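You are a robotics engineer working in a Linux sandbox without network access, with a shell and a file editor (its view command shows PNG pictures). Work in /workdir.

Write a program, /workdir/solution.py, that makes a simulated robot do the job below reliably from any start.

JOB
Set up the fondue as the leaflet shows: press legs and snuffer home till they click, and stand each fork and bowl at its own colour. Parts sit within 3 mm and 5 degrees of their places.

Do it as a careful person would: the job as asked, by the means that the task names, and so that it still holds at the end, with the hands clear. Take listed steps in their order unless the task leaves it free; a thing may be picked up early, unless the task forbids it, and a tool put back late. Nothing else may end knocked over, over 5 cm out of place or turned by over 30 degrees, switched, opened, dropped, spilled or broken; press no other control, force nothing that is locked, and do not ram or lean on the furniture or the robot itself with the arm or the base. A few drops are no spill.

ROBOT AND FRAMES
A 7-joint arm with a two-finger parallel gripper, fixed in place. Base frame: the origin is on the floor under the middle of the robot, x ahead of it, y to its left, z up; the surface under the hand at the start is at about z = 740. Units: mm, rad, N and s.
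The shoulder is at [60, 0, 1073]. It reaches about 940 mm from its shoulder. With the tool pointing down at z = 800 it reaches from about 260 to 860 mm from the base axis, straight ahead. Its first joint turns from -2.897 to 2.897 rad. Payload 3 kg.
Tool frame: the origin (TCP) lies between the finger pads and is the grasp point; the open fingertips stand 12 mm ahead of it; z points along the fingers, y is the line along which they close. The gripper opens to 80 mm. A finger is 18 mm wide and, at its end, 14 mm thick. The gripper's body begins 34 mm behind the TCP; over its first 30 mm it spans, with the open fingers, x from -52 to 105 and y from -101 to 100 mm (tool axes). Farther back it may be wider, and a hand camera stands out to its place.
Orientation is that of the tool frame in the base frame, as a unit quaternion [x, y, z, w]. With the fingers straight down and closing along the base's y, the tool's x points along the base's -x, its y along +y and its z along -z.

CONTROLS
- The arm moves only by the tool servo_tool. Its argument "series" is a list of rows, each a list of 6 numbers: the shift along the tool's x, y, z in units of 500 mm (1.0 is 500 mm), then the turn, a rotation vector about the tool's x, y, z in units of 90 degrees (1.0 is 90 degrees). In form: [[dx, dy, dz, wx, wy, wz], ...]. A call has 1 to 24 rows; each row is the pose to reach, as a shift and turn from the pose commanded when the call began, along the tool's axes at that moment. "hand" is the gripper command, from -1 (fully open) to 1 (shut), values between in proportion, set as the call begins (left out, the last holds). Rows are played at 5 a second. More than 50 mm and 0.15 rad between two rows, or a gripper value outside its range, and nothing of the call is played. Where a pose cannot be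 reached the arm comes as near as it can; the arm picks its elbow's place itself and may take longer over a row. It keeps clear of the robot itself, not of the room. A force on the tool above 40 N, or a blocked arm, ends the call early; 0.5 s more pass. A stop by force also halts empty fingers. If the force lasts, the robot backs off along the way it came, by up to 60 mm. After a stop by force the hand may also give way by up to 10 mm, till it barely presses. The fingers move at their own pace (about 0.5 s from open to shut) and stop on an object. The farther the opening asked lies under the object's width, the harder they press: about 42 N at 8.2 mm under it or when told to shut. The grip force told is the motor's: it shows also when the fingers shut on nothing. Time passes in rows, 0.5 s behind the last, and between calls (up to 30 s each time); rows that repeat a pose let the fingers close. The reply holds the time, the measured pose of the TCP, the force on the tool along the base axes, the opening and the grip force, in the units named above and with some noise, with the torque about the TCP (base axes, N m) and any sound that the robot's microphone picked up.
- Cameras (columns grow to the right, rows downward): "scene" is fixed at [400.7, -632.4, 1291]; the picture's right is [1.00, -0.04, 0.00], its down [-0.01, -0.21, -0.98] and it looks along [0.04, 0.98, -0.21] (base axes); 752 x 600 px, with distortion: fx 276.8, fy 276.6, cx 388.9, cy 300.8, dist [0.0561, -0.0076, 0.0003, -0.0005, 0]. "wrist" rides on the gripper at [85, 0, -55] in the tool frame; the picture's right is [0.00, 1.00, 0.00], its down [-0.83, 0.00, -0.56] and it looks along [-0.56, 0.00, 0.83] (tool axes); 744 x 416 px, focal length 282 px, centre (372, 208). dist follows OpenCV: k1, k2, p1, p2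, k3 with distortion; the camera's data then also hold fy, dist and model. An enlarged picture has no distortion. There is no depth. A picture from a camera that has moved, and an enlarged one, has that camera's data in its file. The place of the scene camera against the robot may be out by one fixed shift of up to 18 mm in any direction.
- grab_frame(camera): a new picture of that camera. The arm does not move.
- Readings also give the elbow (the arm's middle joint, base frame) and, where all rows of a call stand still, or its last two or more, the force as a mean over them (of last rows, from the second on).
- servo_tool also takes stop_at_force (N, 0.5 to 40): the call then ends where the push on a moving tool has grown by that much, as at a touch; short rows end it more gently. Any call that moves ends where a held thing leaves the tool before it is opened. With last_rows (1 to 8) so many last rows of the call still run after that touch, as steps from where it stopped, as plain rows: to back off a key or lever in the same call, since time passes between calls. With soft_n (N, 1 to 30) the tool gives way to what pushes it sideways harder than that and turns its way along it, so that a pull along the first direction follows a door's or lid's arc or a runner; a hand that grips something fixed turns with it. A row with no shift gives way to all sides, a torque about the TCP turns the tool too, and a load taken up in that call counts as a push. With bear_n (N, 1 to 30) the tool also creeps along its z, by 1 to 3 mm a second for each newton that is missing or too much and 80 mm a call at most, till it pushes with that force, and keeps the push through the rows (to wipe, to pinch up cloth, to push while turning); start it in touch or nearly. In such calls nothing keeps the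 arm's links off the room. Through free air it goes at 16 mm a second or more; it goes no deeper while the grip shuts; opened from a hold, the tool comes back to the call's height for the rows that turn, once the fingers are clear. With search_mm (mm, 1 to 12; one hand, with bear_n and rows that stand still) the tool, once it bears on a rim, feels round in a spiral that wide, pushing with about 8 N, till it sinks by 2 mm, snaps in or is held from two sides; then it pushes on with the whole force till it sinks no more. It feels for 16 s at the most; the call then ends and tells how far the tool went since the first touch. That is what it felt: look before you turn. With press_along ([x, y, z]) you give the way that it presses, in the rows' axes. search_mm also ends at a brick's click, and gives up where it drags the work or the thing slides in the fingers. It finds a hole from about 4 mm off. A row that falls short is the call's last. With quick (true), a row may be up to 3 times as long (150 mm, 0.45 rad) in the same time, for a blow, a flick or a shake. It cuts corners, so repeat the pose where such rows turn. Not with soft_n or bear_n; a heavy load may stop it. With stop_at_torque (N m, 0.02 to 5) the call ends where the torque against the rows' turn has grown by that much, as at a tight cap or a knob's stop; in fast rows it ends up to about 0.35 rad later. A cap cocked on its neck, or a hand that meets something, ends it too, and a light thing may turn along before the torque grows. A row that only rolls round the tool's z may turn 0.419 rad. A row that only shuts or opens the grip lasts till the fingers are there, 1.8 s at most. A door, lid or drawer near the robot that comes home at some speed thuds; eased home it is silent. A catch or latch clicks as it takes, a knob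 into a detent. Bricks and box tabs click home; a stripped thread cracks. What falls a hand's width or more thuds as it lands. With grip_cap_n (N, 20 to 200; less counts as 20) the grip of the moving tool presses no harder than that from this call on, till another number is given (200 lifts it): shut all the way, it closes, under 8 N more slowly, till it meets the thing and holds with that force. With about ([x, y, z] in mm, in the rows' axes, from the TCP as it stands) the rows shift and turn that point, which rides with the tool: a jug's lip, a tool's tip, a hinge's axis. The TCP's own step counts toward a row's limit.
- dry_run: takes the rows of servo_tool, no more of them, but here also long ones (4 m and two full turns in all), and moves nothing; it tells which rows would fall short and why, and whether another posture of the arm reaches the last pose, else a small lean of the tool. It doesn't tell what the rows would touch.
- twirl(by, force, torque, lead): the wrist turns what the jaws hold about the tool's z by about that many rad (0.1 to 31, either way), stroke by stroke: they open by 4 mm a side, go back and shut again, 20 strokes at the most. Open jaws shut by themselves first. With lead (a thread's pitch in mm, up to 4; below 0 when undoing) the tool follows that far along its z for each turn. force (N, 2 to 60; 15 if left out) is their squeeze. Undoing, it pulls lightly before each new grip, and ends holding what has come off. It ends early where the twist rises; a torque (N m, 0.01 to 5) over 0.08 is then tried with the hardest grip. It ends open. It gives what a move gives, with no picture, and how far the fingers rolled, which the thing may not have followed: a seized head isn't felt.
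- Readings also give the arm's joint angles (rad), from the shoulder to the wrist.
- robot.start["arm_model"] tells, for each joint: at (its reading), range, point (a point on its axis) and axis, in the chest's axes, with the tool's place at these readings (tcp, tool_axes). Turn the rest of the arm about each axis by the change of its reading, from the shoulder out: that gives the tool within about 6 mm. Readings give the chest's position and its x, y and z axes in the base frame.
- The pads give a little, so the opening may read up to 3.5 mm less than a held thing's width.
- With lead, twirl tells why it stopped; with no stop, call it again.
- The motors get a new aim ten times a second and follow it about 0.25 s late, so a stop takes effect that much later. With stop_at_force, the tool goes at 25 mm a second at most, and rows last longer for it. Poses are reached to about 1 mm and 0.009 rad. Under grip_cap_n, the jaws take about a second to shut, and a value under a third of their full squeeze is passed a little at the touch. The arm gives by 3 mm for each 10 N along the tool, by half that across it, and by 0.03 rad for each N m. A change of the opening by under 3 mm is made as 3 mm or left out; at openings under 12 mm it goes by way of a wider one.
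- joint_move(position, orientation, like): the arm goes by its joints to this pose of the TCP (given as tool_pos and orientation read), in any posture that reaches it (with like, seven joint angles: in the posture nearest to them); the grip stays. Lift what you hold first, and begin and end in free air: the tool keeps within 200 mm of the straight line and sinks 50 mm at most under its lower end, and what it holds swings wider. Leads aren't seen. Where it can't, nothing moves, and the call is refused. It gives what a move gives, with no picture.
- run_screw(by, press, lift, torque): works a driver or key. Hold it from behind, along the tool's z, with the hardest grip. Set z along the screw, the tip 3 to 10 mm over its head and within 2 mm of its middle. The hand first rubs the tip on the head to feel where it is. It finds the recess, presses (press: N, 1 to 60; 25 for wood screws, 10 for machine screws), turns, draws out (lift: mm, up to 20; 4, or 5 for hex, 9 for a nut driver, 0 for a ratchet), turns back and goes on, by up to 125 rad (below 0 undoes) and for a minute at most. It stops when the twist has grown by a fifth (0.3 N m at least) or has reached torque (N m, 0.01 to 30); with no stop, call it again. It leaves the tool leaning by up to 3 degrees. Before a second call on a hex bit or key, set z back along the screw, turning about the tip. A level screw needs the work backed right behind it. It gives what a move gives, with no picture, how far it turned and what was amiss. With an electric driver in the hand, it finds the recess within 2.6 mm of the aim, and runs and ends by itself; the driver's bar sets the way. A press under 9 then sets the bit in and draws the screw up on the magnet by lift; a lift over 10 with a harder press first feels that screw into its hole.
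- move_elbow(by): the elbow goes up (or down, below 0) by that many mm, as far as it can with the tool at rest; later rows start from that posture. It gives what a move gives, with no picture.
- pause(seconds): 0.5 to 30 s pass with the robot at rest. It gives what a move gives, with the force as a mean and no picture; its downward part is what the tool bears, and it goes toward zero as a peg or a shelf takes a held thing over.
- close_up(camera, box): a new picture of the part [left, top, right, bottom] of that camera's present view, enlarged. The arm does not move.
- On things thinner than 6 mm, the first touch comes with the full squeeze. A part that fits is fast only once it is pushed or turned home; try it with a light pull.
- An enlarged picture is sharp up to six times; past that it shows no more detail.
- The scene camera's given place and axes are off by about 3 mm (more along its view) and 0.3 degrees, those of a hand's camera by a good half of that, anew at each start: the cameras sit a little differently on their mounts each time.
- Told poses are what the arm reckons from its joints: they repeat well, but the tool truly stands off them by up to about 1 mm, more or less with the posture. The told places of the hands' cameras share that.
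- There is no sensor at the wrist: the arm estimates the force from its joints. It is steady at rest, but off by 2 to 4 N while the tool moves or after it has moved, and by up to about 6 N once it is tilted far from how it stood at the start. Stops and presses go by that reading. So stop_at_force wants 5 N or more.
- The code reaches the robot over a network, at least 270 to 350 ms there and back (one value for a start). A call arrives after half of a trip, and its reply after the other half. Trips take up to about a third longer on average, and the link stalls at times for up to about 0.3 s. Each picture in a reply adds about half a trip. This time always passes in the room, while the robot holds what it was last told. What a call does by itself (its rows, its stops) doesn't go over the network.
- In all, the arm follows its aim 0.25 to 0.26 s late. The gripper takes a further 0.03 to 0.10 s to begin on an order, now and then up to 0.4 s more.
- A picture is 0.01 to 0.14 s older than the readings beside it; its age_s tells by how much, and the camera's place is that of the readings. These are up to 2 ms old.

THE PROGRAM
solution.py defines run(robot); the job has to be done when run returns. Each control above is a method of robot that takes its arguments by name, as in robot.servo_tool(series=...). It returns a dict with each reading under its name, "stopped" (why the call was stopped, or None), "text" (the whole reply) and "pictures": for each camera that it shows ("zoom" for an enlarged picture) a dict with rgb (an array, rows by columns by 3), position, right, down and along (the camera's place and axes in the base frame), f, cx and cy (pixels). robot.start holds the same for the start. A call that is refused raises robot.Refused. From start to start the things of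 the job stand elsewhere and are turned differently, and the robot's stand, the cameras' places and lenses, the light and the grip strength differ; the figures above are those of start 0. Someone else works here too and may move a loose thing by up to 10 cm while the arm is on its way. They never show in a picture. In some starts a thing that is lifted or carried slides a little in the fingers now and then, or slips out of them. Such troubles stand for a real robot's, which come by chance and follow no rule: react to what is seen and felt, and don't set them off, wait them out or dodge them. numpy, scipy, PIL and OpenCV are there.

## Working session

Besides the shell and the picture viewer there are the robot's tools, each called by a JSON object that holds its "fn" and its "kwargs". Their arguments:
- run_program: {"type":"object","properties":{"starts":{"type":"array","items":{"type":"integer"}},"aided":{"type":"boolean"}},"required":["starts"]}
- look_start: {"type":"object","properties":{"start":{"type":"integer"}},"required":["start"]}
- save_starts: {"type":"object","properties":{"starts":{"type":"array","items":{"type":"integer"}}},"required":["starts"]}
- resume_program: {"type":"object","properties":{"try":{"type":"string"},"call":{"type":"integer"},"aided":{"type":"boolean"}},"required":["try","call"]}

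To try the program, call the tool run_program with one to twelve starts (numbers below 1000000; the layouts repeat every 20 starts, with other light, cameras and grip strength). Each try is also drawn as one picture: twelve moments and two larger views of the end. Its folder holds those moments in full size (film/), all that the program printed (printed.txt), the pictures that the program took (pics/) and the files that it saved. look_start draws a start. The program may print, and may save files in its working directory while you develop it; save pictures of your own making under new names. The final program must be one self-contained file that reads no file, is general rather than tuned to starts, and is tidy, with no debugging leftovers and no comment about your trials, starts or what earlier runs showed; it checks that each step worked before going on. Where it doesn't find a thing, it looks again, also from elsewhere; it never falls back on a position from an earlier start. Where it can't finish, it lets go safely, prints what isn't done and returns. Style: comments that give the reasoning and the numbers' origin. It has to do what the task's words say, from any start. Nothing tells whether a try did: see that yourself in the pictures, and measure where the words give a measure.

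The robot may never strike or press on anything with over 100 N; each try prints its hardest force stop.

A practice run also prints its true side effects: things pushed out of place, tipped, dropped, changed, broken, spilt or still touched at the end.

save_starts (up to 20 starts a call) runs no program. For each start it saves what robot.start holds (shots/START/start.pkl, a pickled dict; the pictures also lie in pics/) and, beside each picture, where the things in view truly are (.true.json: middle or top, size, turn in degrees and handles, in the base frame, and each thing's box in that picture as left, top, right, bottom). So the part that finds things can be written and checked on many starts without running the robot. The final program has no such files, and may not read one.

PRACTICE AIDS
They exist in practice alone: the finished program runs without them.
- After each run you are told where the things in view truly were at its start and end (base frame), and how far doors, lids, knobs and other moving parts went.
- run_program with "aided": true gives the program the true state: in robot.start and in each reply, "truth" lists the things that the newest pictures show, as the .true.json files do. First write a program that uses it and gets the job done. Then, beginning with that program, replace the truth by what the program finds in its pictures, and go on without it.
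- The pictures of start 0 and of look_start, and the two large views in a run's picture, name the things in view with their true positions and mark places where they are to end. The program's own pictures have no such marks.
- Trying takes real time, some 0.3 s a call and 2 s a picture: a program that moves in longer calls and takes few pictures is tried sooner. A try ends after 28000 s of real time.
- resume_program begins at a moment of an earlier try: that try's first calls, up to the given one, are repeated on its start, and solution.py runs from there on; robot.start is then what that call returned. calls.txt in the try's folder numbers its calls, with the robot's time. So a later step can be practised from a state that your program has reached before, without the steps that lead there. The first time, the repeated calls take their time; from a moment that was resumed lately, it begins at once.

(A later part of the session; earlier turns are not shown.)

```bash
cd /workdir && sed -n 278,332p src/f_job.py; cat src/d_arm.py
```

```text
                break
            picks, places = (T @ spins @ grip.tool for T in (part.pose, target))
            costs = self.pose_costs(relief, picks, grip.opening, floor)
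            if np.isinf(costs).all():
                continue
            costs += [0.1 * apart(T, self.arm.aim)[1]
                      + sum(apart(T, old)[1] < 0.4 for old in part.failed_picks) for T in picks]
            cosines = (np.einsum("iab,jab->ij", picks[:, :3, :3], places[:, :3, :3]) - 1) / 2
            costs = (costs[:, None] + self.pose_costs(relief, places, grip.width + 8)
                     + grip.cost + 0.3 * np.arccos(np.clip(cosines, -1, 1)))
            cloud = np.vstack([HAND, finger_points(grip.width),
                               carried(inv(grip.tool), part.shape.hull)])
            for trial in range(16):
                i, j = np.unravel_index(costs.argmin(), costs.shape)
                if not costs[i, j] < best.cost - 0.3 or (trial > 5 and best.grip):
                    break
                carries = relief.carries(picks[i], places[j], cloud, leave(part, grip))
                for effort, way in carries[:4]:
                    if costs[i, j] + effort < best.cost - 0.3:
                        plan = Plan(0, grip, spins[i] @ grip.tool, picks[i], way, places[j])
                        cost = (costs[i, j] + effort + self.arrival(
                            relief, shifted(plan.pick, UP * HOVER), course(plan))[0])
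                        if cost < best.cost:
                            best = plan._replace(cost=cost)
                near = [np.cos(2 * np.pi * (np.arange(part.folds) - k) / part.folds) > 0.85
                        for k in (i, j)]
                costs[np.ix_(*near)] = np.inf
        return best

    def relay(self, part, bound):
        """A plan for setting the part down where another has left room, if that carry and the one
        from there to the seat both cost less than bound."""
        now, spots = part.pose, []
        for spot in self.scene.vacant_spots(part):
            part.pose = spot
            spots.append((self.plan(part, self.scene.seat(part)).cost, spot))
        part.pose = now
        for cost, spot in sorted(spots, key=lambda option: option[0]):
            if cost < bound:
                plan = self.plan(part, spot)
                if plan.cost < bound:
                    return plan._replace(relay=True)
        return None

    def righting_plan(self, part):
        """A grip from above on the end of a fork in its tube, closing along the way it leans."""
        relief, best = self.scene.relief(part), Plan(np.inf)
        facing = bearing(part.pose[2]) + 90 * DEG if lean(part.pose) > 2 * DEG else 0
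        for angle in np.array([0, 180, 20, 200, -20, 160, 40, 220, -40, 140]) * DEG:
            grip = Grip(4 * abs(np.sin(angle)), tool_pose(UP * 201, facing + angle), 12, 24)
            pick, place = (T @ grip.tool for T in (part.pose, self.scene.seat(part, part.pose)))
            cost = (grip.cost + 0.1 * apart(pick, self.arm.aim)[1]
                    + self.pose_costs(relief, np.array([pick, place]), grip.opening).sum())
            if cost < best.cost:
                cost += self.arrival(relief, shifted(pick, UP * HOVER), [pick, place])[0]


# ---------------------------------------------------------------------------------------------
# The arm
# ---------------------------------------------------------------------------------------------

class Mishap(Exception):
    """A step did not go as it should."""


class Lost(Mishap):
    """A mishap that leaves the part's place in doubt."""


class Arm:
    """Moves in base-frame poses. Rows count from the pose last commanded, which is kept in `aim`;
    `tool` is the measured pose."""

    def __init__(self, robot):
        self.robot, self.chain, self.clicks = robot, Chain(robot.start), 0
        self.read(robot.start)
        self.aim = self.tool
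        camera = camera_pose(robot.start["pictures"]["wrist"])
        self.mount = self.told_mount = inv(self.chain.tool) @ camera

    def read(self, reply):
        self.tool = pose(reply["tool_pos"], Rotation.from_quat(reply["orientation"]).as_matrix())
        self.joints, self.gap = np.array(reply["joint angles"]), reply["finger_gap"]
        self.clicks += any(line.startswith("heard") and ("snap" in line or "click" in line)
                           for line in reply["text"].splitlines())
        return reply["stopped"]

    def rows(self, poses):
        return [[*(T[:3, 3] / 500), *(turn_vector(T[:3, :3]) / (90 * DEG))]
                for T in inv(self.aim) @ np.array(poses)]

    def play(self, poses, **options):
        """One row for each pose. Says whether the touch asked for ended the move."""
        for first in range(0, len(poses), 24):
            some = poses[first:first + 24]
            stopped = self.read(self.robot.servo_tool(series=self.rows(some), **options))
            start, self.aim = self.aim, some[-1]
            if stopped and "as much as was asked" in stopped:
                line = unit(self.aim[:3, 3] - start[:3, 3])
                self.aim = shifted(start, line * (line @ (self.tool[:3, 3] - start[:3, 3])))
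                return True
            if stopped:
                self.aim = self.tool
                raise Mishap(stopped.split(";")[0])
        return False

    def move(self, way, pace=40, **options):
        """Through free air, pace mm a row. At a joint limit the arm falls short without a word,
        so the end is checked; poses are normally reached to 1 mm and 0.009 rad."""
        distance, angle = np.max([apart(self.aim, T) for T in way], 0)
        if (distance > 0.1 or angle > 0.001) and self.play(
                subdivided([self.aim, *way], pace, min(pace / 250, 0.14)), **options):
            self.rise(20)
            raise Mishap("the hand met something")
        distance, angle = apart(self.tool, self.aim)
        if distance > 6 or angle > 0.06:
            self.aim = self.tool
            raise Mishap(f"the arm fell {distance:.0f} mm short")

    def travel(self, way):
        """The arm cuts corners within a call, so each rise or descent is a call of its own.
        Straight descents lead in among the things, and stop at a touch."""
        stretch = []
        for T, then in zip(way, [*way[1:], None]):
            before = stretch[-1] if stretch else self.aim
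            stretch.append(T)
            if then is None or np.ptp([before[2, 3], T[2, 3], then[2, 3]]) > 0.1:
                if unit(T[:3, 3] - self.aim[:3, 3])[2] < -0.999:
                    self.move(stretch, 15, stop_at_force=15)
                else:
                    self.move(stretch)
                stretch = []

    def reaches(self, way):
        """Whether the robot itself reckons that it can follow the way, which it takes in 24 rows."""
        way = [way[int(round(i))] for i in np.linspace(0, len(way) - 1, min(len(way), 24))]
        return "would fall short" not in self.robot.dry_run(series=self.rows(way))

    def rise(self, by, pace=25):
        self.move([shifted(self.aim, UP * by)], pace)

    def lower(self, by, pace, force=7, **options):
        """Straight down until a touch; says whether there was one. The force reading wanders by
        up to 4 N in motion, hence 7 N. Short rows keep the overshoot small."""
        return self.play(subdivided([self.aim, shifted(self.aim, -UP * by)], pace, 1),
                         stop_at_force=force, **options)

    def correct(self, goal, within, point=(0, 0, 0), angle=0.012):
        """Brings the measured tool to the goal, and above all this point (tool frame) of it.
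        The joints stick for steps under 0.5 mm, so less can't be asked for."""
        if apart(self.tool, goal)[1] > angle or apart(self.tool, goal)[0] > 3:
            self.move([goal @ inv(self.tool) @ self.aim], 12)
        for _ in range(3):
            off = carried(goal, point) - carried(self.tool, point)
            if norm(off[:2]) < within and abs(off[2]) < 2:
                break
            self.play([shifted(self.aim, off * min(0.85, 10 / norm(off)))])

    def jump(self, T, posture):
        stopped = self.read(self.robot.joint_move(
            position=list(T[:3, 3]), orientation=list(Rotation.from_matrix(T[:3, :3]).as_quat()),
            like=list(posture)))
        self.aim = self.tool
        if stopped:
            raise Mishap(stopped.split(";")[0])

    def fingers(self, opening):
        self.play([self.aim], hand=hand_for(opening))

    def view(self, points=None):
        """A wrist picture, enlarged (up to the sharp six times) on the points if given."""
        whole = self.robot.start["pictures"]["wrist"]
        size, zoom = np.array(whole["rgb"].shape[1::-1]), 1
        if points is not None:
            v = carried(inv(self.tool @ self.mount), points)
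            at = np.clip((whole["cx"], whole["cy"]) + whole["f"] * v[:, :2]
                         / np.maximum(v[:, 2:], 1), 0, size)
            zoom = min(6, *(size / (np.ptp(at, axis=0) + 24)))
        if zoom < 1.25:
            picture = self.robot.grab_frame(camera="wrist")["pictures"]["wrist"]
        else:
            half = size / zoom / 2
            middle = np.clip((at.min(0) + at.max(0)) / 2, half, size - half)
            corners = [int(round(c)) for c in (*(middle - half), *(middle + half))]
            picture = self.robot.close_up(camera="wrist", box=corners)["pictures"]["zoom"]
        return View(picture, self.told_mount, self.mount, self.gap)


def hand_for(opening):
    return float(np.clip(1 - opening / 40, -1, 1))
```

```bash
cd /workdir && cat src/e_scene.py; cat dev/hook.py; cat dev/resume.py
```

```text
# ---------------------------------------------------------------------------------------------
# The parts, how each is held, and what is known of them
# ---------------------------------------------------------------------------------------------

# tool: its pose in the part's frame; width: of what is pinched; opening: for coming down over it.
Grip = namedtuple("Grip", "cost tool width opening")
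ROUND = 48  # how many turns about its axis are tried for a part that may stand any way round


def flank_grips(height, width, opening, tilts, outs=(0,), cost=0.0):
    """Grips across a round part's axis, the first tilt being the best. `out` draws the hand back
    from the axis: for room beside the stove, or for the fingertips over a part that lies flat."""
    return [Grip(cost + abs(tilt - tilts[0]) / 20 + out / 8,
                 tool_pose((-np.sign(tilt) * out, 0, height), 0, tilt * DEG), width, opening)
            for tilt in tilts for out in outs if tilt or not out]


def wall_grips(radius, height, width, opening, bearings, flare=0):
    """Grips from above along the wall of a part that is too wide for the fingers."""
    return [Grip(abs(a - bearings[0]) / 40,
                 spin(a * DEG) @ pose((radius, 0, height), turn((0, flare * DEG, 0)))
                 @ tool_pose((0, 0, 0), side * DEG), width, opening)
            for a in bearings for side in (90, -90)]


class Part(Thing):
    """base, offset: its seat, as the thing that carries it and the place on that (board's axes).
    entry: how far above the seat it first meets that thing. folds: in how many ways it fits.
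    rest: its height as it is laid out; girth: its axis's height if it can lie on its side."""

    def __init__(self, name, shape, base, offset, entry, grips, folds=ROUND, clicks=False,
                 rest=TRAY, girth=None):
        super().__init__(name, shape)
        self.base, self.offset, self.entry, self.grips = base, np.array(offset), entry, grips
        self.folds, self.clicks, self.rest, self.girth = folds, clicks, rest, girth
        # How it looks as it is laid out, after a fall, and in the hand.
        self.packed = self.loose = self.in_hand = shape
        self.untouched = True  # it rests as it was laid out, so its height and tilt are known
        self.last_pose, self.view, self.done = None, None, False
        self.disproved, self.failed_picks = [], []
        self.needs = [base] if isinstance(base, Part) else []
        # How it may be off on its seat (see fit), and the point about which it turns there.
        self.play, self.pivot = (2, 2, 0.7, 0.02, 0.02, 0.03), shape.probe


def make_parts(board, tubes, coasters):
    """The parts in the leaflet's order. Forks and bowls are taken from the far end of their rows,
    so that none has to be carried over one that stands already."""
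    burner = Part("burner", BURNER, board, UP * DECK, 6,
                  flank_grips(23, 56, 74, (0, 15, -15, 30, -30, 45, -45)), girth=28)
    snuffer = Part("snuffer", SNUFFER, burner, UP * 26, 9,
                   flank_grips(25.5, 16, 36, (0,)) + flank_grips(27.5, 16, 36, (12, -12), cost=1)
                   + flank_grips(13, 56, 72, (0, 15, -15, 30, -30, 45, -45), cost=2), clicks=True)
    leg_grips = (flank_grips(64, 13, 28, (0, 12, -12, 24, -24, 36, -36))
                 + flank_grips(58, 13, 28, (-45, 45, -60), (8.5,), cost=2))
    legs = [Part(f"leg {i + 1}", LEG, board, socket + UP * 21, 8, leg_grips, clicks=True, girth=6.5)
            for i, socket in enumerate(SOCKETS)]
    for leg in legs:
        leg.packed = LEG_IN_CUP
    ring = Part("ring", RING, board, UP * 97, 8, wall_grips(62, 10, 22, 34, (0, 20, -20)),
                folds=4, rest=RAILS)
    ring.needs = legs
    pot = Part("pot", POT, ring, UP * 3, 6,
               wall_grips(63.9, 68, 3.4, 24, (90, 65, 115, 40, 140), flare=3), folds=2)
    # With the camera on the handle's side, it looks down along the upright fork at the tube.
    # In the rack the handles are 19 mm apart, so an opening of 17.5 centres a finger between them.
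    fork_grips = (flank_grips(174, 12, 17.5, (-70, -62), (2, 8.5))
                  + flank_grips(174, 12, 15, (-70,), (2,), cost=2))
    forks = [Part(f"{colour} fork", fork_shape(colour), board, place + UP * DECK, 55, fork_grips,
                  rest=24, girth=6) for colour, place in tubes]
    for fork in forks:
        fork.packed = fork.loose = fork_shape(fork.shape.colour, lies=True)
        fork.in_hand = HELD_FORK
        fork.play, fork.pivot = (1, 1, 0.3, 0.06, 0.06, 0.01), UP * 27
    bowl_grips = flank_grips(29, 56, 68, (30, 24), (4,)) + flank_grips(29, 56, 68, (-46,), (4,), 1)
    bowls = [Part(f"{colour} bowl", bowl_shape(colour), board, place + UP * DECK, 6, bowl_grips)
             for colour, place in coasters]
    return [burner, snuffer, *legs, ring, pot, *forks, *bowls]


# How far a pose may be off (see fit): on a known level face, or resting in any way.
ROUGH = (5, 5, 4, 1e-4, 1e-4, 0.04)
LEVEL = (3, 3, 0.5, 0.003, 0.003, 0.05)
ASKEW = (3, 3, 4, 0.1, 0.1, 0.1)
MATCH, SURE = 0.45, 0.66  # the least score of a true match, and one that no false match reaches


class Scene:
    """What is known about the table."""

    def __init__(self, shoulder):
        self.shoulder = shoulder
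        self.board, self.parts, self.fittings = Thing("board", BOARD), [], []
        self.floor_spots = []  # where wide parts stood on a tray's bare floor

    @property
    def forks(self):
        return self.parts[8:14]

    def things(self, but=None):
        return [thing for thing in (self.board, *self.parts, *self.fittings)
                if thing.pose is not None and thing is not but]

    def relief(self, but=None):
        """A part that is being looked for still counts where it was last."""
        lost = [Thing(part.name, part.shape, part.last_pose) for part in self.parts
                if part.last_pose is not None]
        return Relief(self.board.pose, self.things(but) + lost, self.shoulder)

    def seat(self, part, like=None):
        """Where the part belongs; of the ways it fits there, the one nearest to `like`."""
        axes = self.board.pose[:3, :3]
        if like is not None:
            angle = turn_vector(axes.T @ upright(like)[:3, :3])[2]
            off = 0 if part.folds == ROUND else wrapped(angle, 2 * np.pi / part.folds)
            axes = axes @ turn(UP * (angle - off))
        return pose(part.base.pose[:3, 3] + self.board.pose[:3, :3] @ part.offset, axes)

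    def vacant_spots(self, part):
        """Poses on the trays at which a part with a wide foot can stand now."""
        return [T for T in self.floor_spots if part.shape.solids[0, 4] > 20 and not any(
            norm(other.hull[:, :2] - T[:2, 3], axis=1).min() < 45 for other in self.things())]

    def shift(self, thing, T):
        """Gives a thing a new pose; what has been set on it goes along."""
        for part in self.parts:
            if part.done and part.base is thing:
                self.shift(part, T @ inv(thing.pose) @ part.pose)
        thing.pose = T

    def refined(self, views, thing, T, spread, shape=None, frame=None):
        """The thing's pose near T, and its score in the last view."""
        shape = shape or thing.shape
        frame = pose(carried(T, shape.probe)) if frame is None else frame
        others = [other for other in self.things(thing)
                  if not (shape is LEG_IN_CUP and other.shape is CUP)
                  and any(view.overlapping([other], carried(T, shape.hull)) for view in views)]
        T = match(views, shape, T, spread, others, frame)
        return T, score(views[-1], shape, T, others)

    def ruled_out(self, part, T):
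        """Whether the part can't be at T: something else is there, or a look has disproved it."""
        axis = carried(T, np.outer(np.linspace(0.1, 0.9, 9), UP * part.shape.height))
        return (axis[:, 2].min() < self.board.pose[2, 3] - 3
                or any(other.shape.holds(carried(inv(other.pose), axis), 2).mean() > 0.3
                       for other in self.things(part) if other.shape is not CUP)
                or any(norm(axis[4] - place) < 12 for place in part.disproved))

    def postures(self, part, anyhow):
        """The ways in which the part may rest, as poses with its probe over the origin."""
        table, yaw = self.board.pose[2, 3], bearing(self.board.pose[:3, 0])
        floors = [TRAY / 2, DECK] if anyhow else []
        turns = np.arange(0, 360, 7.5) * DEG
        spins = [0] if part.folds == ROUND else turns[:ROUND // part.folds:2]
        if part.entry > 20:  # a fork cannot stand on its tines
            found = [lying(yaw + a, table + part.rest)
                     for a in (turns if anyhow else np.arange(-102, -77, 4) * DEG)]
        else:
            found = [spin(yaw + a, UP * (table + z)) for a in spins for z in {part.rest, *floors}]
        if anyhow:
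            found += [spin(yaw + a, UP * self.seat(part)[2, 3]) for a in spins]
        if part.girth:
            found += [lying(a, table + z + part.girth) for a in turns for z in floors]
        return [shifted(T, -carried(T, part.shape.probe) * (1, 1, 0)) for T in found]

    def candidates(self, view, part, centre, reach, anyhow):
        """Likely poses of the part within reach of centre, with their scores, the best first."""
        shape, view = part.loose if anyhow else part.packed, view.without(self.things(part))
        found = [self.refined([view], part, T, ASKEW if anyhow else LEVEL, shape)
                 for T in sweep(view, shape, self.postures(part, anyhow), centre, reach,
                                3.3 if anyhow else 2.5, 6)]
        return sorted((f for f in found if not self.ruled_out(part, f[0])), key=lambda f: -f[1])


def places_by_colour(views, board, places, spots, colours):
    """Pairs each colour with the place on the board whose spots show the most of it."""
    votes = np.zeros((len(places), len(colours)))
    for view in views:
        for i, place in enumerate(places):
            at = view.index(view.pixels(carried(board, place + spots)))
            votes[i] += [np.mean(view.painted(colour)[at] > 0) for colour in colours]
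    return [(colours[k], places[i]) for i, k in zip(*linear_sum_assignment(-votes))]


def calibrated(views, board, told_mount):
    """The board's pose and the camera's true mount that best explain all views. In each view the
    board is first fitted freely; its edges' pixels there are what is to be explained."""
    seen = []
    for view in views:
        T = match([view], BOARD, board, (4, 4, 4, 0.01, 0.01, 0.02), (), board)
        T = fit([view], BOARD, T, (6, 6, 6, 0.03, 0.03, 0.03), (), T, (1.5, 0.8))
        points = BOARD.outline(T, view, most=100)[0]
        points = points[view.shows(carried(T, points))]
        if score(view, BOARD, T) > 0.7 * MATCH:
            seen.append((view, points, view.pixels(carried(T, points))))

    def unpacked(x):
        # The mount is good to about 1.5 mm and 0.003 rad; the board lies level.
        return (shifted(board, 10 * x[:3]) @ spin(0.05 * x[3]),
                told_mount @ pose(1.5 * x[4:7], turn(0.003 * x[7:])))

    def misses(x):
        T, mount = unpacked(x)
        out = [x]
        for view, points, pixels in seen:
            view.remount(mount)
            # All of a view's points share the error of the arm's pose, about half a pixel.
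            out.append((view.pixels(carried(T, points)) - pixels).ravel()
                       / (0.5 * np.sqrt(len(points) / 4)))
        return np.concatenate(out)

    return unpacked(least_squares(misses, np.zeros(10)).x)


# ======================= DEV HOOK (never part of the final program) =======================
import pickle as _pk, time as _tm, functools as _ft, traceback as _tb
_T0=_tm.time(); _S={'n':0,'job':None,'views':0,'truth':{}, 'log':[]}
def _b(T):
    j=_S['job']
    if T is None: return 'None'
    B=j.board.pose if j.board.pose is not None else np.eye(4); L=inv(B)@T
    return '(%.1f %.1f %.1f lean %.1f yaw %.0f)'%(*L[:3,3],lean(L)/DEG,bearing(L[:3,0])/DEG)
def _p(*a): print('[%d %.0fs]'%(_S['n'],_tm.time()-_T0),*a,flush=True)
class _Rec:
    def __init__(s,r): s.r=r; s.start=r.start; s.Refused=r.Refused; _S['log'].append(('start',{},s.slim(r.start)))
    def slim(s,d):
        d=dict(d)
        if 'pictures' in d: d['pictures']={k:dict(v,rgb=cv2.imencode('.png',np.asarray(v['rgb']))[1]) for k,v in d['pictures'].items() if k!='scene'}
        return d
    def __getattr__(s,k):
        def f(**kw):
            _S['n']+=1
            try: d=getattr(s.r,k)(**kw)
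            except s.Refused as e:
                _S['log'].append((k,kw,{})); _p('   REFUSED',k,e,{a:np.round(b,2).tolist() for a,b in kw.items() if a in('position','like')},'from',_S['job'].arm.joints); raise
            _S['log'].append((k,kw,s.slim(d)))
            if d.get('truth'): _S['truth']=d['truth']
            heard=[l for l in d['text'].split('\n') if l.startswith('heard')]
            if d.get('stopped') or heard: _p('   ',k,'STOP',(d.get('stopped') or '')[:75],heard,'z',d['tool_pos'][2],'gap',d['finger_gap'])
            return d
        return f
def _wrap(cls,name,after=None,before=None):
    g=getattr(cls,name) if cls else globals()[name]
    @_ft.wraps(g)
    def f(*a,**k):
        if before: before(*a,**k)
        t=_tm.time()
        try: r=g(*a,**k)
        except Mishap as m:
            if not getattr(m,'told',0): _p('MISHAP in',name,m); m.told=1
            raise
        if after: after(r,_tm.time()-t,*a,**k)
        return r
    if cls: setattr(cls,name,f)
    else: globals()[name]=f
def _draw(view,shape,T,others=(),col=(255,0,255)):
    if not hasattr(view,'dbg'): return
    P,_=shape.outline(T,view,others,400); P=carried(T,P)
    if len(P):
        for u in view.pixels(P)[view.shows(P)]: cv2.circle(view.dbg,(int(u[0]*16),int(u[1]*16)),12,col,-1,cv2.LINE_AA,4)
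    cv2.imwrite('ov%03d.jpg'%view.n,view.dbg[::-1,::-1])
def _view(r,t,arm,*a,**k):
    r.n=_S['n']; r.dbg=np.clip(r.image[:,:,::-1],0,255).astype(np.uint8).copy(); cv2.imwrite('ov%03d.jpg'%r.n,r.dbg[::-1,::-1])
def _refined(r,t,sc,views,thing,T,spread,shape=None,*a,**k):
    if _S.get('quiet'): return
    _p('   see',thing.name,'v%d'%getattr(views[-1],'n',-1),_b(r[0]),'score %.2f'%r[1],'moved',(r[0][:3,3]-T[:3,3]).round(1)); _draw(views[-1],shape or thing.shape,r[0],sc.things(thing))
def _cand(r,t,sc,view,part,*a):
    _S['quiet']=0; _p('   cand',part.name,'v%d %.1fs'%(view.n,t),' | '.join('%s %.2f'%(_b(T),v) for T,v in r[:3]))
    if r: _draw(view,part.shape,r[0][0])
def _held(r,t,job,view,part,*a):
    D=job.held@inv(_S['h0']); _p('   held',part.name,'v%d'%view.n,'shift',D[:3,3].round(1),'turn',(turn_vector(D[:3,:3])/DEG).round(1),'score %.2f'%score(view,a[0],view.tool@job.held,job.scene.things(part)),_b(part.pose)); _draw(view,part.shape,view.tool@job.held,col=(0,255,0))
def _plan(r,t,job,part,*a,**k):
    if not r.grip: return _p('PLAN',part.name,_b(part.pose),'NONE %.1fs'%t)
    _p('PLAN',part.name,_b(part.pose),'%.1fs cost %.2f grip %.2f'%(t,r.cost,r.grip.cost),'pick',_b(part.pose@r.tool),'end',_b(r.way[-1]),'n',len(r.way))
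_wrap(Arm,'view',_view); _wrap(Scene,'refined',_refined); _wrap(Scene,'candidates',_cand,lambda *a:_S.update(quiet=1))
_wrap(Job,'see_held',_held,lambda job,*a:_S.update(h0=job.held.copy())); _wrap(Job,'plan',_plan)
_wrap(Job,'__init__',before=lambda j,r:_S.update(job=j))
_wrap(Job,'study_board',lambda r,t,j:_p('BOARD',j.board.pose[:3,3].round(1),'%.2f'%(bearing(j.board.pose[:3,0])/DEG),'mount',(inv(j.arm.told_mount)@j.arm.mount)[:3,3].round(2),turn_vector((inv(j.arm.told_mount)@j.arm.mount)[:3,:3]).round(4),[p.name for p in j.scene.parts[8:]]))
_wrap(Job,'survey',lambda r,t,j:_p('SURVEY missing',[p.name for p in j.scene.parts if p.pose is None]))
_wrap(Job,'take',lambda r,t,j,p,*a:_p('  took gap',j.arm.gap,'held',(j.held@a[0].tool)[:3,3].round(1)))
_wrap(Job,'align',lambda r,t,j,p,*a:_p('  aligned off',((j.arm.tool@j.held)[:3,3]-j.scene.seat(p)[:3,3]).round(1),'lean %.1f'%(lean(j.arm.tool@j.held)/DEG)))
_wrap(Job,'put',lambda r,t,j,p,*a:_p('  put off',((j.arm.tool@j.held)[:3,3]-j.scene.seat(p)[:3,3]).round(1)))
_wrap(Job,'check',lambda r,t,j,p,*a:_p('  SITS',p.name,r,'off',(p.middle-carried(j.scene.seat(p),p.shape.middle)).round(1) if p.pose is not None else None))
_wrap(Job,'righting_plan',lambda r,t,j,p:_p('PLANR',p.name,_b(p.pose),'%.1fs cost %.2f'%(t,r.cost),_b(r.pick)))
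_wrap(Job,'seen_at_seat',lambda r,t,j,p,v:_p('  at seat',r,'off',(p.middle-carried(j.scene.seat(p),p.shape.middle)).round(1),'lean %.1f'%(lean(p.pose)/DEG),*(('tip',(p.pose[:3,3]-j.scene.seat(p)[:3,3]).round(1),'top in tool',carried(inv(j.arm.tool)@p.pose,UP*201).round(1),'tcp-tip %.1f'%((j.arm.tool[:3,3]-p.pose[:3,3])@unit(j.arm.tool[:3,1]*(1,1,0)))) if p in j.scene.forks else ())))
_wrap(Arm,'reaches',lambda r,t,a,w:r or _p('   DRY',_S['log'][-1][2]['text']))
_wrap(Arm,'jump',lambda r,t,a,T,q:_p('   jump err',abs(a.joints-q).max().round(2)))
for _n in ('right','tip_over','bring','let_go','ascend','relay','look_at','go','find','hunt'): _wrap(Job,_n)
_run=run
def _resume(robot):
    import base64
    st=_pk.loads(base64.b64decode(RESUME['start'])); st['pictures']={k:dict(v,rgb=np.zeros((416,744,3),np.uint8)) for k,v in st['pictures'].items()}
    now=robot.start; rec=_Rec(robot); rec.start=st; _S['log'][0]=('start',{},rec.slim(st))
    j=Job(rec); j.arm.read(dict(now,stopped=None)); j.arm.aim=j.arm.tool; j.arm.clicks=0
    j.board.pose=np.array(RESUME['B']); j.arm.mount=np.array(RESUME['mount'])
    _p('BOARD',j.board.pose[:3,3].round(1),'%.2f'%(bearing(j.board.pose[:3,0])/DEG),'mount',(inv(j.arm.told_mount)@j.arm.mount)[:3,3].round(2),turn_vector((inv(j.arm.told_mount)@j.arm.mount)[:3,:3]).round(4))
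    j.scene.parts=make_parts(j.board,list(zip(FORK_COLOURS,TUBES)),list(zip(BOWL_COLOURS,COASTERS)))
    for p in j.scene.parts[:RESUME['done']]: p.pose=j.scene.seat(p); p.done=True; p.untouched=False
    j.survey()
    if 'SCRIPT' in globals(): SCRIPT(j)
    else: j.finish()
def run(robot):
    try:
        if globals().get('RESUME'): _resume(robot)
        elif globals().get('ONLY_SURVEY'):
            j=Job(_Rec(robot)); j.find_board(); j.study_board(); j.survey()
        else: _run(_Rec(robot))
    except Exception: print(_tb.format_exc())
    finally:
        _pk.dump(_S['log'],open('log.pkl','wb')); _p('END cpu %.0f'%_tm.process_time())
"""resume.py RUN DONE [script.py]: builds a dev solution that goes on from a resumed moment of RUN with DONE parts in place"""
from rp import *
import base64,os
r=Run(int(sys.argv[1])); os.system('/workdir/dev/build.sh dev')
st=dict(r.log[0][2]); st['pictures']={k:dict(v,rgb=None) for k,v in st['pictures'].items()}
with open('/workdir/solution.py','a') as f:
    f.write('\nRESUME=%r\n'%dict(start=base64.b64encode(pickle.dumps(st)),B=r.B.tolist(),mount=r.mount.tolist(),done=int(sys.argv[2])))
    if len(sys.argv)>3: f.write(open(sys.argv[3]).read())
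```

```bash
cd /workdir && cat src/b_vision.py; cat src/c_planning.py
```

```text
# ---------------------------------------------------------------------------------------------
# Seeing
# ---------------------------------------------------------------------------------------------

# Hue (degrees, from and to) and least saturation of the paints. The gaps leave room for a colour
# cast; the wooden table and board lie between red and yellow.
PAINTS = {"red": (-25, 14, 0.42), "yellow": (36, 66, 0.55), "green": (62, 170, 0.18),
          "blue": (185, 240, 0.25), "purple": (255, 335, 0.22)}


def finger_corners(gap, side):
    """Tool-frame corners of a finger's tip and of its shank, measured in side views."""
    def ring(z, half, *faces):
        return [(x, side * (gap / 2 + y), z) for x in (-half, half) for y in faces]
    return (ring(11.5, 9, 0, 14) + ring(-6, 9, 0, 14),
            ring(-6, 9, 7, 14) + ring(-22, 10.5, 13, 26) + ring(-36, 10.5, 13, 26))


def camera_pose(picture):
    axes = np.c_[picture["right"], picture["down"], picture["along"]]
    return pose(picture["position"], squared_up(axes))


class View:
    """One picture with its camera. `tool` is where the tool was when it was taken."""

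    def __init__(self, picture, told_mount, mount, gap):
        self.tool = camera_pose(picture) @ inv(told_mount)
        self.f = picture["f"]
        self.centre = np.array([picture["cx"], picture["cy"]]) - 0.5  # as an array index
        self.image = cv2.GaussianBlur(np.asarray(picture["rgb"], np.float32), (0, 0), 0.8)
        self.size = np.array(self.image.shape[1::-1])
        self.cache = {}
        self.remount(mount)
        self.open = np.ones(self.image.shape[:2], np.uint8)
        self.open[:2], self.open[-2:], self.open[:, :2], self.open[:, -2:] = 0, 0, 0, 0
        for side in (-1, 1):
            for corners in finger_corners(gap, side):
                self.cover(carried(self.tool, corners))

    def cover(self, corners):
        """Takes a convex body, with a narrow border, out of the part of the picture that counts."""
        if self.depth(corners).min() > 10:
            hull = cv2.convexHull(self.pixels(corners).astype(np.int32))
            cv2.fillConvexPoly(self.open, hull, 0)
            cv2.polylines(self.open, [hull], True, 0, int(self.f / 70))

    def without(self, things):
        """The view with these things covered, so that they can't be taken for something else.
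        The board's top stays, since a part may lie on it."""
        view = copy(self)
        view.open, view.cache = self.open.copy(), {}
        for thing in things:
            for chunk in thing.shape.chunks:
                if np.ptp(chunk[:, 0]) < 200:
                    view.cover(carried(thing.pose, chunk))
        return view

    def overlapping(self, things, points):
        """Those of the things that share some of the picture with the points."""
        at = self.pixels(points)
        boxes = [self.pixels(thing.hull) for thing in things]
        return [thing for thing, box in zip(things, boxes)
                if (box.min(0) < at.max(0) + 20).all() and (box.max(0) > at.min(0) - 20).all()]

    def remount(self, mount):
        self.camera = self.tool @ mount
        self.eye = self.camera[:3, 3]

    def depth(self, points):
        return np.maximum((points - self.eye) @ self.camera[:3, 2], 1.0)

    def pixels(self, points, moves=np.eye(4)):
        v = carried(inv(self.camera) @ moves, points)
        return self.centre + self.f * v[..., :2] / np.maximum(v[..., 2:], 1.0)

    def index(self, pixels):
        whole = np.clip(np.rint(pixels), 0, self.size - 1).astype(np.int32)
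        return whole[..., 1], whole[..., 0]

    def shows(self, points):
        """Whether the points are in the picture and not behind a finger."""
        return self.open[self.index(self.pixels(points))] > 0

    def normals(self, points, steps):
        along = unit(self.pixels(points + 0.1 * steps) - self.pixels(points))
        return np.stack([along[..., 1], -along[..., 0]], -1)

    def painted(self, colour):
        """How strongly each pixel shows this colour; 0 where it can't be of it."""
        if colour not in self.cache:
            hue, saturation, value = cv2.split(cv2.cvtColor(self.image / 255, cv2.COLOR_RGB2HSV))
            if colour in PAINTS:
                first, last, least = PAINTS[colour]
                paint = saturation * ((hue - first) % 360 < last - first) * (saturation > least)
            elif colour == "dark":
                paint = (1 - value) * (saturation < 0.45) * (value < 0.52)
            else:
                paint = value * (saturation < 0.38) * (value > 0.35)
            self.cache[colour] = paint * self.open
        return self.cache[colour]

    def edge_field(self, width):
        """Per pixel the doubled direction of the colour gradient, with a length that nears 1 at
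        any clear edge. So an outline scores by how much of it lies on edges of its own direction,
        not by their contrast. `width` (pixels) is how far off an edge still counts."""
        level = int(np.clip(np.round(2 * np.log2(max(width, 1))), 0, 7))
        if level not in self.cache:
            blur = 2 ** (level / 2)
            image = cv2.GaussianBlur(self.image, (0, 0), 0.45 * blur) if level else self.image
            gx, gy = (cv2.Sobel(image, -1, *d) * (blur ** 0.7 / 8) for d in ((1, 0), (0, 1)))
            xx, yy, xy = (gx * gx).sum(2), (gy * gy).sum(2), (gx * gy).sum(2)
            # A gradient of 5 grey levels per pixel, well above the grain, counts half.
            self.cache[level] = (np.dstack([xx - yy, 2 * xy])
                                 * (self.open / (xx + yy + 25))[..., None]).astype(np.float32)
        return self.cache[level]

    def edges_near(self, pixels, normals, reach):
        """The sub-pixel place of the best edge within reach along each normal, and if found."""
        steps = np.arange(-np.ceil(reach.max()) - 1, np.ceil(reach.max()) + 1.1, 0.5)
        at = (pixels[:, None] + steps[:, None] * normals[:, None]).astype(np.float32)
        profile = cv2.remap(self.image, at[..., 0], at[..., 1], cv2.INTER_LINEAR,
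                            borderMode=cv2.BORDER_REPLICATE)
        slope, steps = norm(profile[:, 2:] - profile[:, :-2], axis=2), steps[1:-1]
        peak = (slope[:, 1:-1] >= slope[:, :-2]) & (slope[:, 1:-1] > slope[:, 2:])
        off = steps[1:-1] / reach[:, None]
        merit = np.sqrt(slope[:, 1:-1]) * np.exp(-off ** 2) * peak * (abs(off) < 1.1)
        k, i = merit.argmax(1) + 1, np.arange(len(pixels))
        a, b, c = slope[i, k - 1], slope[i, k], slope[i, k + 1]
        shift = steps[k] + 0.25 * (a - c) / np.minimum(a - 2 * b + c, -1e-6)
        return pixels + shift[:, None] * normals, (merit.max(1) > 0) & (b > 3)


def scores(view, shape, T, moves, slack, others=(), most=240):
    """How well the shape matches at T moved by each of the moves: about 0 for no match, 0.5 to
    0.9 for a true one. Edges may be off by slack (mm). What is out of sight lowers it a little."""
    points, steps = shape.outline(T, view, others, most)
    if len(points) < 8:
        return np.zeros(len(moves))
    points = carried(T, points)
    n = view.normals(points, steps @ T[:3, :3].T)
    doubled = np.c_[n[:, 0] ** 2 - n[:, 1] ** 2, 2 * n[:, 0] * n[:, 1]].astype(np.float32)
    field = view.edge_field(slack * view.f / np.median(view.depth(points)))
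    at = view.index(view.pixels(points, moves))
    # The ends of a long thin part weigh more than its flanks, which match any straight edge.
    weights = 1 / (1 + 0.9 * doubled @ doubled.mean(0))
    weights /= weights.mean()
    score = (np.einsum("kmc,mc->k", field[at], doubled * weights[:, None])
             / np.maximum(view.open[at] @ weights + 4, 0.45 * min(len(points), 160)))
    if shape.colour:
        paint, at = view.painted(shape.colour), view.index(view.pixels(carried(T, shape.spots), moves))
        share = ((paint[at] > 0).sum(1) + 0.5) / (view.open[at].sum(1) + 0.5)
        score *= np.interp(share, (0, 0.55), (0.3, 1))  # glare may wash out some of the spots
        if len(shape.halo):
            strength = paint[at].sum(1) / np.maximum((paint[at] > 0).sum(1), 1)
            at = view.index(view.pixels(carried(T, shape.halo), moves))
            alike = (paint[at] > 0.85 * strength[:, None]).sum(1) / (view.open[at].sum(1) + 1)
            score *= np.interp(alike, (0.07, 0.4), (1, 0.3))
    return score


def score(view, shape, T, others=()):
    return scores(view, shape, T, np.eye(4)[None], 0.3, others, 1500)[0]


def grid(reach, step):
    """Level shifts."""
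    a = np.arange(-np.ceil(reach / step), np.ceil(reach / step) + 0.5) * step
    return np.array([(x, y, 0) for x in a for y in a])


def sweep(view, shape, postures, centre, reach, step, count):
    """The best distinct matches within reach of centre; postures are poses over the origin.
    The outline changes little over a tile of 60 mm, so it is worked out once for each tile."""
    tile, found = grid(30, step), []
    for offset in grid(max(reach - 30, 0), 60):
        for posture in postures:
            T = shifted(posture, offset + (centre[0], centre[1], 0))
            probes = carried(T, shape.probe) + tile
            mask = view.painted(shape.colour) if shape.colour else view.open
            shifts = tile[(mask[view.index(view.pixels(probes))] > 0)
                          & (norm(tile + offset, axis=1) < reach)]
            if len(shifts):
                values = scores(view, shape, T, stacked(shifts), step, most=130)
                for _ in range(3):
                    k = values.argmax()
                    found.append((values[k], shifted(T, shifts[k])))
                    values[norm(shifts - shifts[k], axis=1) < 10] = -1
    best = []
    for value, T in sorted(found, key=lambda f: -f[0]):
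        if len(best) < count and value > 0.15 and all(
                norm(carried(T, shape.middle) - carried(B, shape.middle)) > 10
                or T[:3, 2] @ B[:3, 2] < 0.9 for B in best):
            best.append(T)
    return best


def match(views, shape, T, spread, others, frame):
    """The pose near T that matches the views best. spread is how far it may plausibly be off:
    three shifts and three turns in `frame`. Poses are scattered that widely, then ever more
    closely round the best so far; a plain fit would settle on the first shadow or highlight."""
    spread, random, x = np.array(spread, float), np.random.default_rng(0), np.zeros((1, 6))
    hull = carried(inv(frame) @ T, shape.hull[::5])

    def moves(x):
        return frame @ stacked(x[:, :3] * spread[:3], x[:, 3:] * spread[3:]) @ inv(frame)

    stray = max(norm(carried(inv(frame) @ move @ frame, hull) - hull, axis=1).mean()
                for move in moves(np.eye(6)))
    for width in (1.2, 0.6, 0.3, 0.15, 0.08):
        x = np.vstack([x, *(x + width * random.normal(size=(1800 // len(x), *x.shape)))])
        values = np.mean([scores(view, shape, T, moves(x), 0.4 * width * stray, others)
                          for view in views], 0) - 0.003 * (x ** 2).sum(1)
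        best = []
        for _ in range(12):
            best.append(x[values.argmax()])
            values[norm(x - best[-1], axis=1) < 1.2 * width] = -np.inf
        x = np.array(best)
    return fit(views, shape, moves(x[:1])[0] @ T, spread, others, frame, (0.8, 0.5))


def fit(views, shape, T, spread, others, frame, reaches):
    """Least-squares pose of the shape on the edges within each of the reaches (mm) in turn."""
    spread, inside, x = np.array(spread, float), inv(frame) @ T, np.zeros(6)

    def placed(x):
        return frame @ pose(x[:3] * spread[:3], turn(x[3:] * spread[3:])) @ inside

    def misses(x):
        return np.concatenate([((view.pixels(carried(placed(x), p)) - e) * n).sum(1) / blur
                               for view, p, e, n, blur in pairs])

    for reach in reaches:
        now, pairs = placed(x), []
        for view in views:
            points, steps = shape.outline(now, view, others)
            seen = view.shows(carried(now, points))
            if seen.sum() >= 8:
                points, world = points[seen], carried(now, points[seen])
                n = view.normals(world, steps[seen] @ now[:3, :3].T)
                scale = view.f / view.depth(world)
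                edge, ok = view.edges_near(view.pixels(world), n, np.maximum(reach * scale, 1.5))
                # An edge is good to 0.3 pixels, and the model to 0.1 mm.
                pairs.append((view, points[ok], edge[ok], n[ok], np.hypot(0.3, 0.1 * scale[ok])))
        if sum(len(pair[1]) for pair in pairs) < 8:
            break
        for _ in range(4):
            r = misses(x)
            J = np.array([(misses(x + 1e-3 * d) - r) / 1e-3 for d in np.eye(6)]).T
            # Strays count little, and neighbours err alike: some 40 points are independent.
            w = min(1, 40 / len(r)) / (1 + (r / max(2, 2.5 * np.median(abs(r)))) ** 2)
            x = x - np.linalg.solve(J.T @ (J * w[:, None]) + np.eye(6), J.T @ (r * w) + x)
    return placed(x)


# ---------------------------------------------------------------------------------------------
# Planning: where the hand has room, and which posture of the arm lasts through a whole move
# ---------------------------------------------------------------------------------------------

def box(x, y, z, step):
    """Points on the faces of a box."""
    ticks = [np.linspace(a, b, 1 + int(np.ceil(abs(b - a) / step))) for a, b in (x, y, z)]
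    points = np.stack(np.meshgrid(*ticks, indexing="ij"), -1)
    on_face = np.ones(points.shape[:3], bool)
    on_face[1:-1, 1:-1, 1:-1] = False
    return points[on_face]


def finger_points(gap):
    """Both fingers in the tool frame: 14 mm thick at the tip and 26 mm at the shank."""
    one = box((-9, 9), (0, 14), (-35, 11.5), 3.6)
    one[:, 1] = gap / 2 + one[:, 1] * np.interp(one[:, 2], (-22, -6), (26 / 14, 1))
    return np.vstack([one, one * (1, -1, 1)])


# The rest of the hand in the tool frame, measured in side views: the gripper's body, the block
# opposite the camera, the camera's bracket and housing, and the arm's last link with its grip.
HAND = np.vstack([
    box((-19, 19), (-101, 101), (-55, -35), 11), box((-27, 27), (-101, 101), (-105, -55), 14),
    box((-52, -25), (-17, 17), (-80, -44), 10), box((30, 80), (-8, 8), (-98, -75), 12),
    *[segment((a[0], y, a[1]), (b[0], y, b[1]), 4)[0] for y in (-13, 0, 13)
      for a, b in (((76, -62), (97, -49)), ((97, -49), (113, -70)), ((113, -70), (92, -84)))],
    *[circle(0, 0, z, 45, 20)[0] for z in (-110, -135, -165)],
    box((-22, 22), (-92, -44), (-165, -120), 15)])
LINK_RADIUS = 70  # covers the wrist's joints and the forearm


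class Relief:
    """Height maps of everything on the table, each grown sideways by one of the margins. All
    approaches are vertical, so what is above these maps can be reached and left."""

    MARGINS = (0.6, 4, 8, 14, 20, LINK_RADIUS)
    HALF = 700  # half the side of the mapped square around the board

    def __init__(self, board, things, shoulder):
        self.board, self.into, self.maps = board, inv(board), {}
        chunks = sorted((carried(self.into @ thing.pose, chunk) for thing in things
                         for chunk in thing.shape.chunks), key=lambda c: c[:, 2].max())
        chunks.append(circle(*carried(self.into, shoulder) + 70 * UP, 90, 24)[0])  # own column
        for margin in self.MARGINS:
            cell = max(0.7, margin / 5)
            x = np.arange(-self.HALF, self.HALF, cell, dtype=np.float32)
            heights = np.zeros((len(x), len(x)), np.float32)
            for chunk in chunks:
                grown = (chunk[:, None, :2] + circle(0, 0, 0, margin, 12)[0][:, :2]).reshape(-1, 2)
                hull = cv2.convexHull(np.rint((grown + self.HALF) / cell).astype(np.int32))
                cv2.fillConvexPoly(heights, hull, float(chunk[:, 2].max()))
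            # The leaflet, an A3 sheet at up to 66 degrees, stands 170 mm or more behind the
            # board's middle. Beyond the trays, whatever lies there is given 120 mm.
            y = x[:, None] + margin
            leaflet = np.clip(2.2 * (y - 170), 0, 280) * (abs(x) < 310 + margin)
            unknown = np.float32(120) * ((y > 300) | (abs(x) + margin > 580))
            self.maps[margin] = cell, np.maximum(heights, np.maximum(leaflet, unknown))

    def depth(self, points, margin, floor=0.0):
        """How far the points (base frame) lie under the map, or under a floor above the table."""
        cell, heights = self.maps[margin]
        local = carried(self.into, points)
        at = np.clip(np.rint((local[..., :2] + self.HALF) / cell), 0, len(heights) - 1).astype(int)
        return np.maximum(heights[at[..., 1], at[..., 0]], floor) - local[..., 2]

    def lift(self, poses, cloud, margin, floor=0.0):
        """For each tool pose, how far it must rise to bring the cloud (tool frame) clear."""
        return self.depth(carried(poses, cloud), margin, floor).max(1)

    def tightness(self, poses, gap, floor=TRAY):
        """A cost for how close the hand comes to things at each pose; infinite if it touches.
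        The body always gets the next wider margin, and stays over the trays' rims."""
        cost, fingers = np.full(len(poses), np.inf), finger_points(gap)
        for narrow, wide, price in zip(self.MARGINS, self.MARGINS[1:], (5, 2, 0.6, 0)):
            cost[(self.lift(poses, fingers, narrow, floor) < -0.5)
                 & (self.lift(poses, HAND, wide, RIMS) < -7)] = price
        return cost

    def clear_height(self, way, cloud):
        """The least height of the TCP at which the cloud passes along the way. Close to the two
        ends the margin narrows, as it must where a part stands beside another."""
        poses = np.array([way[0], *subdivided(way, 10, 0.08)])
        from_end = np.min([norm(poses[:, :2, 3] - end[:2, 3], axis=1)
                           + 100 * norm(poses[:, :3, 0] - end[:3, 0], axis=1)
                           for end in (way[0], way[-1])], 0)
        level = np.searchsorted((12, 30, 50), from_end)
        return max((poses[level == k, 2, 3]
                    + self.lift(poses[level == k], cloud, self.MARGINS[k], CLUTTER)).max()
                   for k in set(level))

    def travel(self, start, end):
        """The corners of a way that takes the empty hand up, across and down."""
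        z = self.clear_height([start, end], np.vstack([HAND, finger_points(20),
                                                       finger_points(80)])) + 25
        if z < min(start[2, 3], end[2, 3]):
            return [end]
        return [at_height(start, max(z, start[2, 3])), at_height(end, max(z, end[2, 3])), end]

    def carries(self, start, end, cloud, leave):
        """Level ways from over start to over end, each as low as it can be: straight, or in an
        arc round the board's middle, where the stove grows. With their costs, the least first.
        They pass at least `leave` over the end, so that the empty hand can go back by them."""
        centre = self.board[:3, 3]
        a, b = start[:3, 3] - centre, end[:3, 3] - centre
        sweep_angle = wrapped(bearing(b) - bearing(a))
        roll = turn_vector(start[:3, :3].T @ end[:3, :3])
        ways = [[start, end]]
        for angle in (sweep_angle, sweep_angle - np.copysign(2 * np.pi, sweep_angle)):
            for bulge in (0, 50):
                ways.append([
                    pose(centre + heading(bearing(a) + s * angle)
                         * ((1 - s) * norm(a[:2]) + s * norm(b[:2]) + bulge * np.sin(np.pi * s)),
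                         start[:3, :3] @ turn(s * roll)) for s in np.linspace(0, 1, 17)])
        options = []
        for way in ways:
            z = max(self.clear_height(way, cloud) + 12, start[2, 3] + 15, end[2, 3] + leave)
            way = [at_height(T, z) for T in way]
            length = sum(apart(A, B)[0] for A, B in zip(way, way[1:]))
            options.append(((z - end[2, 3]) / 80 + length / 700, way))
        return sorted(options, key=lambda option: option[0])


class Chain:
    """The arm's kinematics, for many postures at once."""

    def __init__(self, start):
        model = start["arm_model"]
        chest = pose(start["chest position"], np.array(start["chest axes"]).T)
        self.at, (self.low, self.high) = np.array(model["at"]), np.array(model["range"]).T
        self.low[3] = 0.6  # the elbow is straight at 0.47 rad, and near that the arm tracks badly
        self.points = carried(chest, model["point"])
        self.axes = unit(np.array(model["axis"]) @ chest[:3, :3].T)
        self.crosses = [np.cross(np.eye(3), axis) for axis in self.axes]
        self.tool = chest @ pose(model["tcp"], squared_up(np.array(model["tool_axes"]).T))
        self.shoulder = self.points[0]

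    def forward(self, q):
        """The TCP, the tool's axes, and each joint's point and axis."""
        R, t = np.tile(np.eye(3), (len(q), 1, 1)), np.zeros((len(q), 3))
        points, axes = np.empty((2, len(q), 7, 3))
        for i, K in enumerate(self.crosses):
            points[:, i], axes[:, i] = R @ self.points[i] + t, R @ self.axes[i]
            angle = (q[:, i] - self.at[i])[:, None, None]
            R = R @ (np.eye(3) + np.sin(angle) * K + (1 - np.cos(angle)) * (K @ K))
            t = points[:, i] - R @ self.points[i]
        return R @ self.tool[:3, 3] + t, R @ self.tool[:3, :3], points, axes

    def step(self, q, T, centring=None):
        """One least-motion step towards T, as the robot makes them; with centring, the spare
        freedom moves the joints off their limits. Also gives the miss before the step (mm, a
        radian counting 300) and the elbow, a point in the forearm and the wrist's two joints."""
        tcp, R, points, axes = self.forward(q)
        D = T[..., :3, :3] @ R.transpose(0, 2, 1)
        twist = (D - D.transpose(0, 2, 1))[:, [2, 0, 1], [1, 2, 0]] / np.sqrt(
            np.maximum(1 + np.trace(D, axis1=1, axis2=2), 1e-6))[:, None]
        miss = np.c_[(T[..., :3, 3] - tcp) / 300, twist]
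        Jt = np.concatenate([np.cross(axes, tcp[:, None] - points) / 300, axes], 2)
        # A joint that is pushed against its limit drops out, and the others make up for it.
        push = (Jt @ np.linalg.solve(Jt.transpose(0, 2, 1) @ Jt + 1e-4 * np.eye(6),
                                     miss[..., None]))[..., 0]
        Jt[((q <= self.low) & (push < 0)) | ((q >= self.high) & (push > 0))] = 0
        J, drift = Jt.transpose(0, 2, 1), np.zeros_like(q)
        if centring is not None:
            drift = 0.01 / (q - self.low + 0.1) ** 2 - 0.01 / (self.high - q + 0.1) ** 2
            drift *= centring * np.minimum(1, 0.15 / (abs(drift).max(1, keepdims=True) + 1e-9))
        move = drift + (Jt @ np.linalg.solve(J @ Jt + 1e-4 * np.eye(6),
                                             miss[..., None] - J @ drift[..., None]))[..., 0]
        move *= np.minimum(1, 0.4 / (abs(move).max(1, keepdims=True) + 1e-9))
        elbow, wrist, head = points[:, 3], points[:, 4], tcp - 207 * R[:, :, 2]
        return (np.clip(q + move, self.low, self.high), 300 * norm(miss, axis=1),
                np.stack([elbow, (elbow + 2 * wrist) / 3, wrist, head], 1))

    def slack(self, q, miss, links, relief):
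        """Each posture's least angle to a joint limit; -1 if it misses the pose, if the wrist or
        forearm would touch something, or if the elbow is farther back than the robot allows."""
        free = ((relief.depth(links[:, 1:], LINK_RADIUS).max(1) < -LINK_RADIUS)
                & (links[:, 0, 0] > self.shoulder[0] - 135))
        return np.where(free & (miss < 3), np.minimum(q - self.low, self.high - q).min(1), -1)

    def postures(self, poses, count, relief, varied=False):
        """For each pose, count postures from scattered beginnings, and their slack. They are the
        best for that pose, or, if varied, also those that may suit what comes after it."""
        T = np.repeat(poses, count, 0)
        centring = np.linspace(0, 1, len(T))[:, None] ** 4 if varied else 1.0
        spread = np.random.default_rng(0).uniform([-1.2, -0.3, -1, 1.3, -2.5, 0, -3.3],
                                                  [1.2, 1, 1, 2.8, 2.5, 1.8, 1.8], (len(T), 7))
        spread[:, 0] += bearing((T[:, :3, 3] - self.shoulder).T)
        q = np.clip(spread, self.low, self.high)
        for i in range(45):
            q, miss, links = self.step(q, T, centring if i < 40 else None)
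        return q, self.slack(q, miss, links, relief)

    def follow(self, q, way, relief):
        """Where the postures q end if the tool is servoed along the way, and their least slack."""
        least = np.full(len(q), np.inf)
        for T in subdivided(way, 25, 0.1):
            before = q
            for _ in range(3):
                q, miss, links = self.step(q, T)
            # A joint that races is near a singularity, where the real arm may go another way.
            least = np.minimum.reduce([least, self.slack(q, miss, links, relief),
                                       0.6 - abs(q - before).max(1)])
            if least.max() < 0:
                break
        return q, least


def strain(slack):
    """A cost for coming near a joint limit. The real joints stray from the reckoned ones by some
    0.02 rad, and the aim is corrected by a few mm on the way. At a limit, six joints remain."""
    return np.where(slack < 0, np.inf, 10 * np.maximum(0.35 - slack, 0) + 4 * (slack < 0.06))
```

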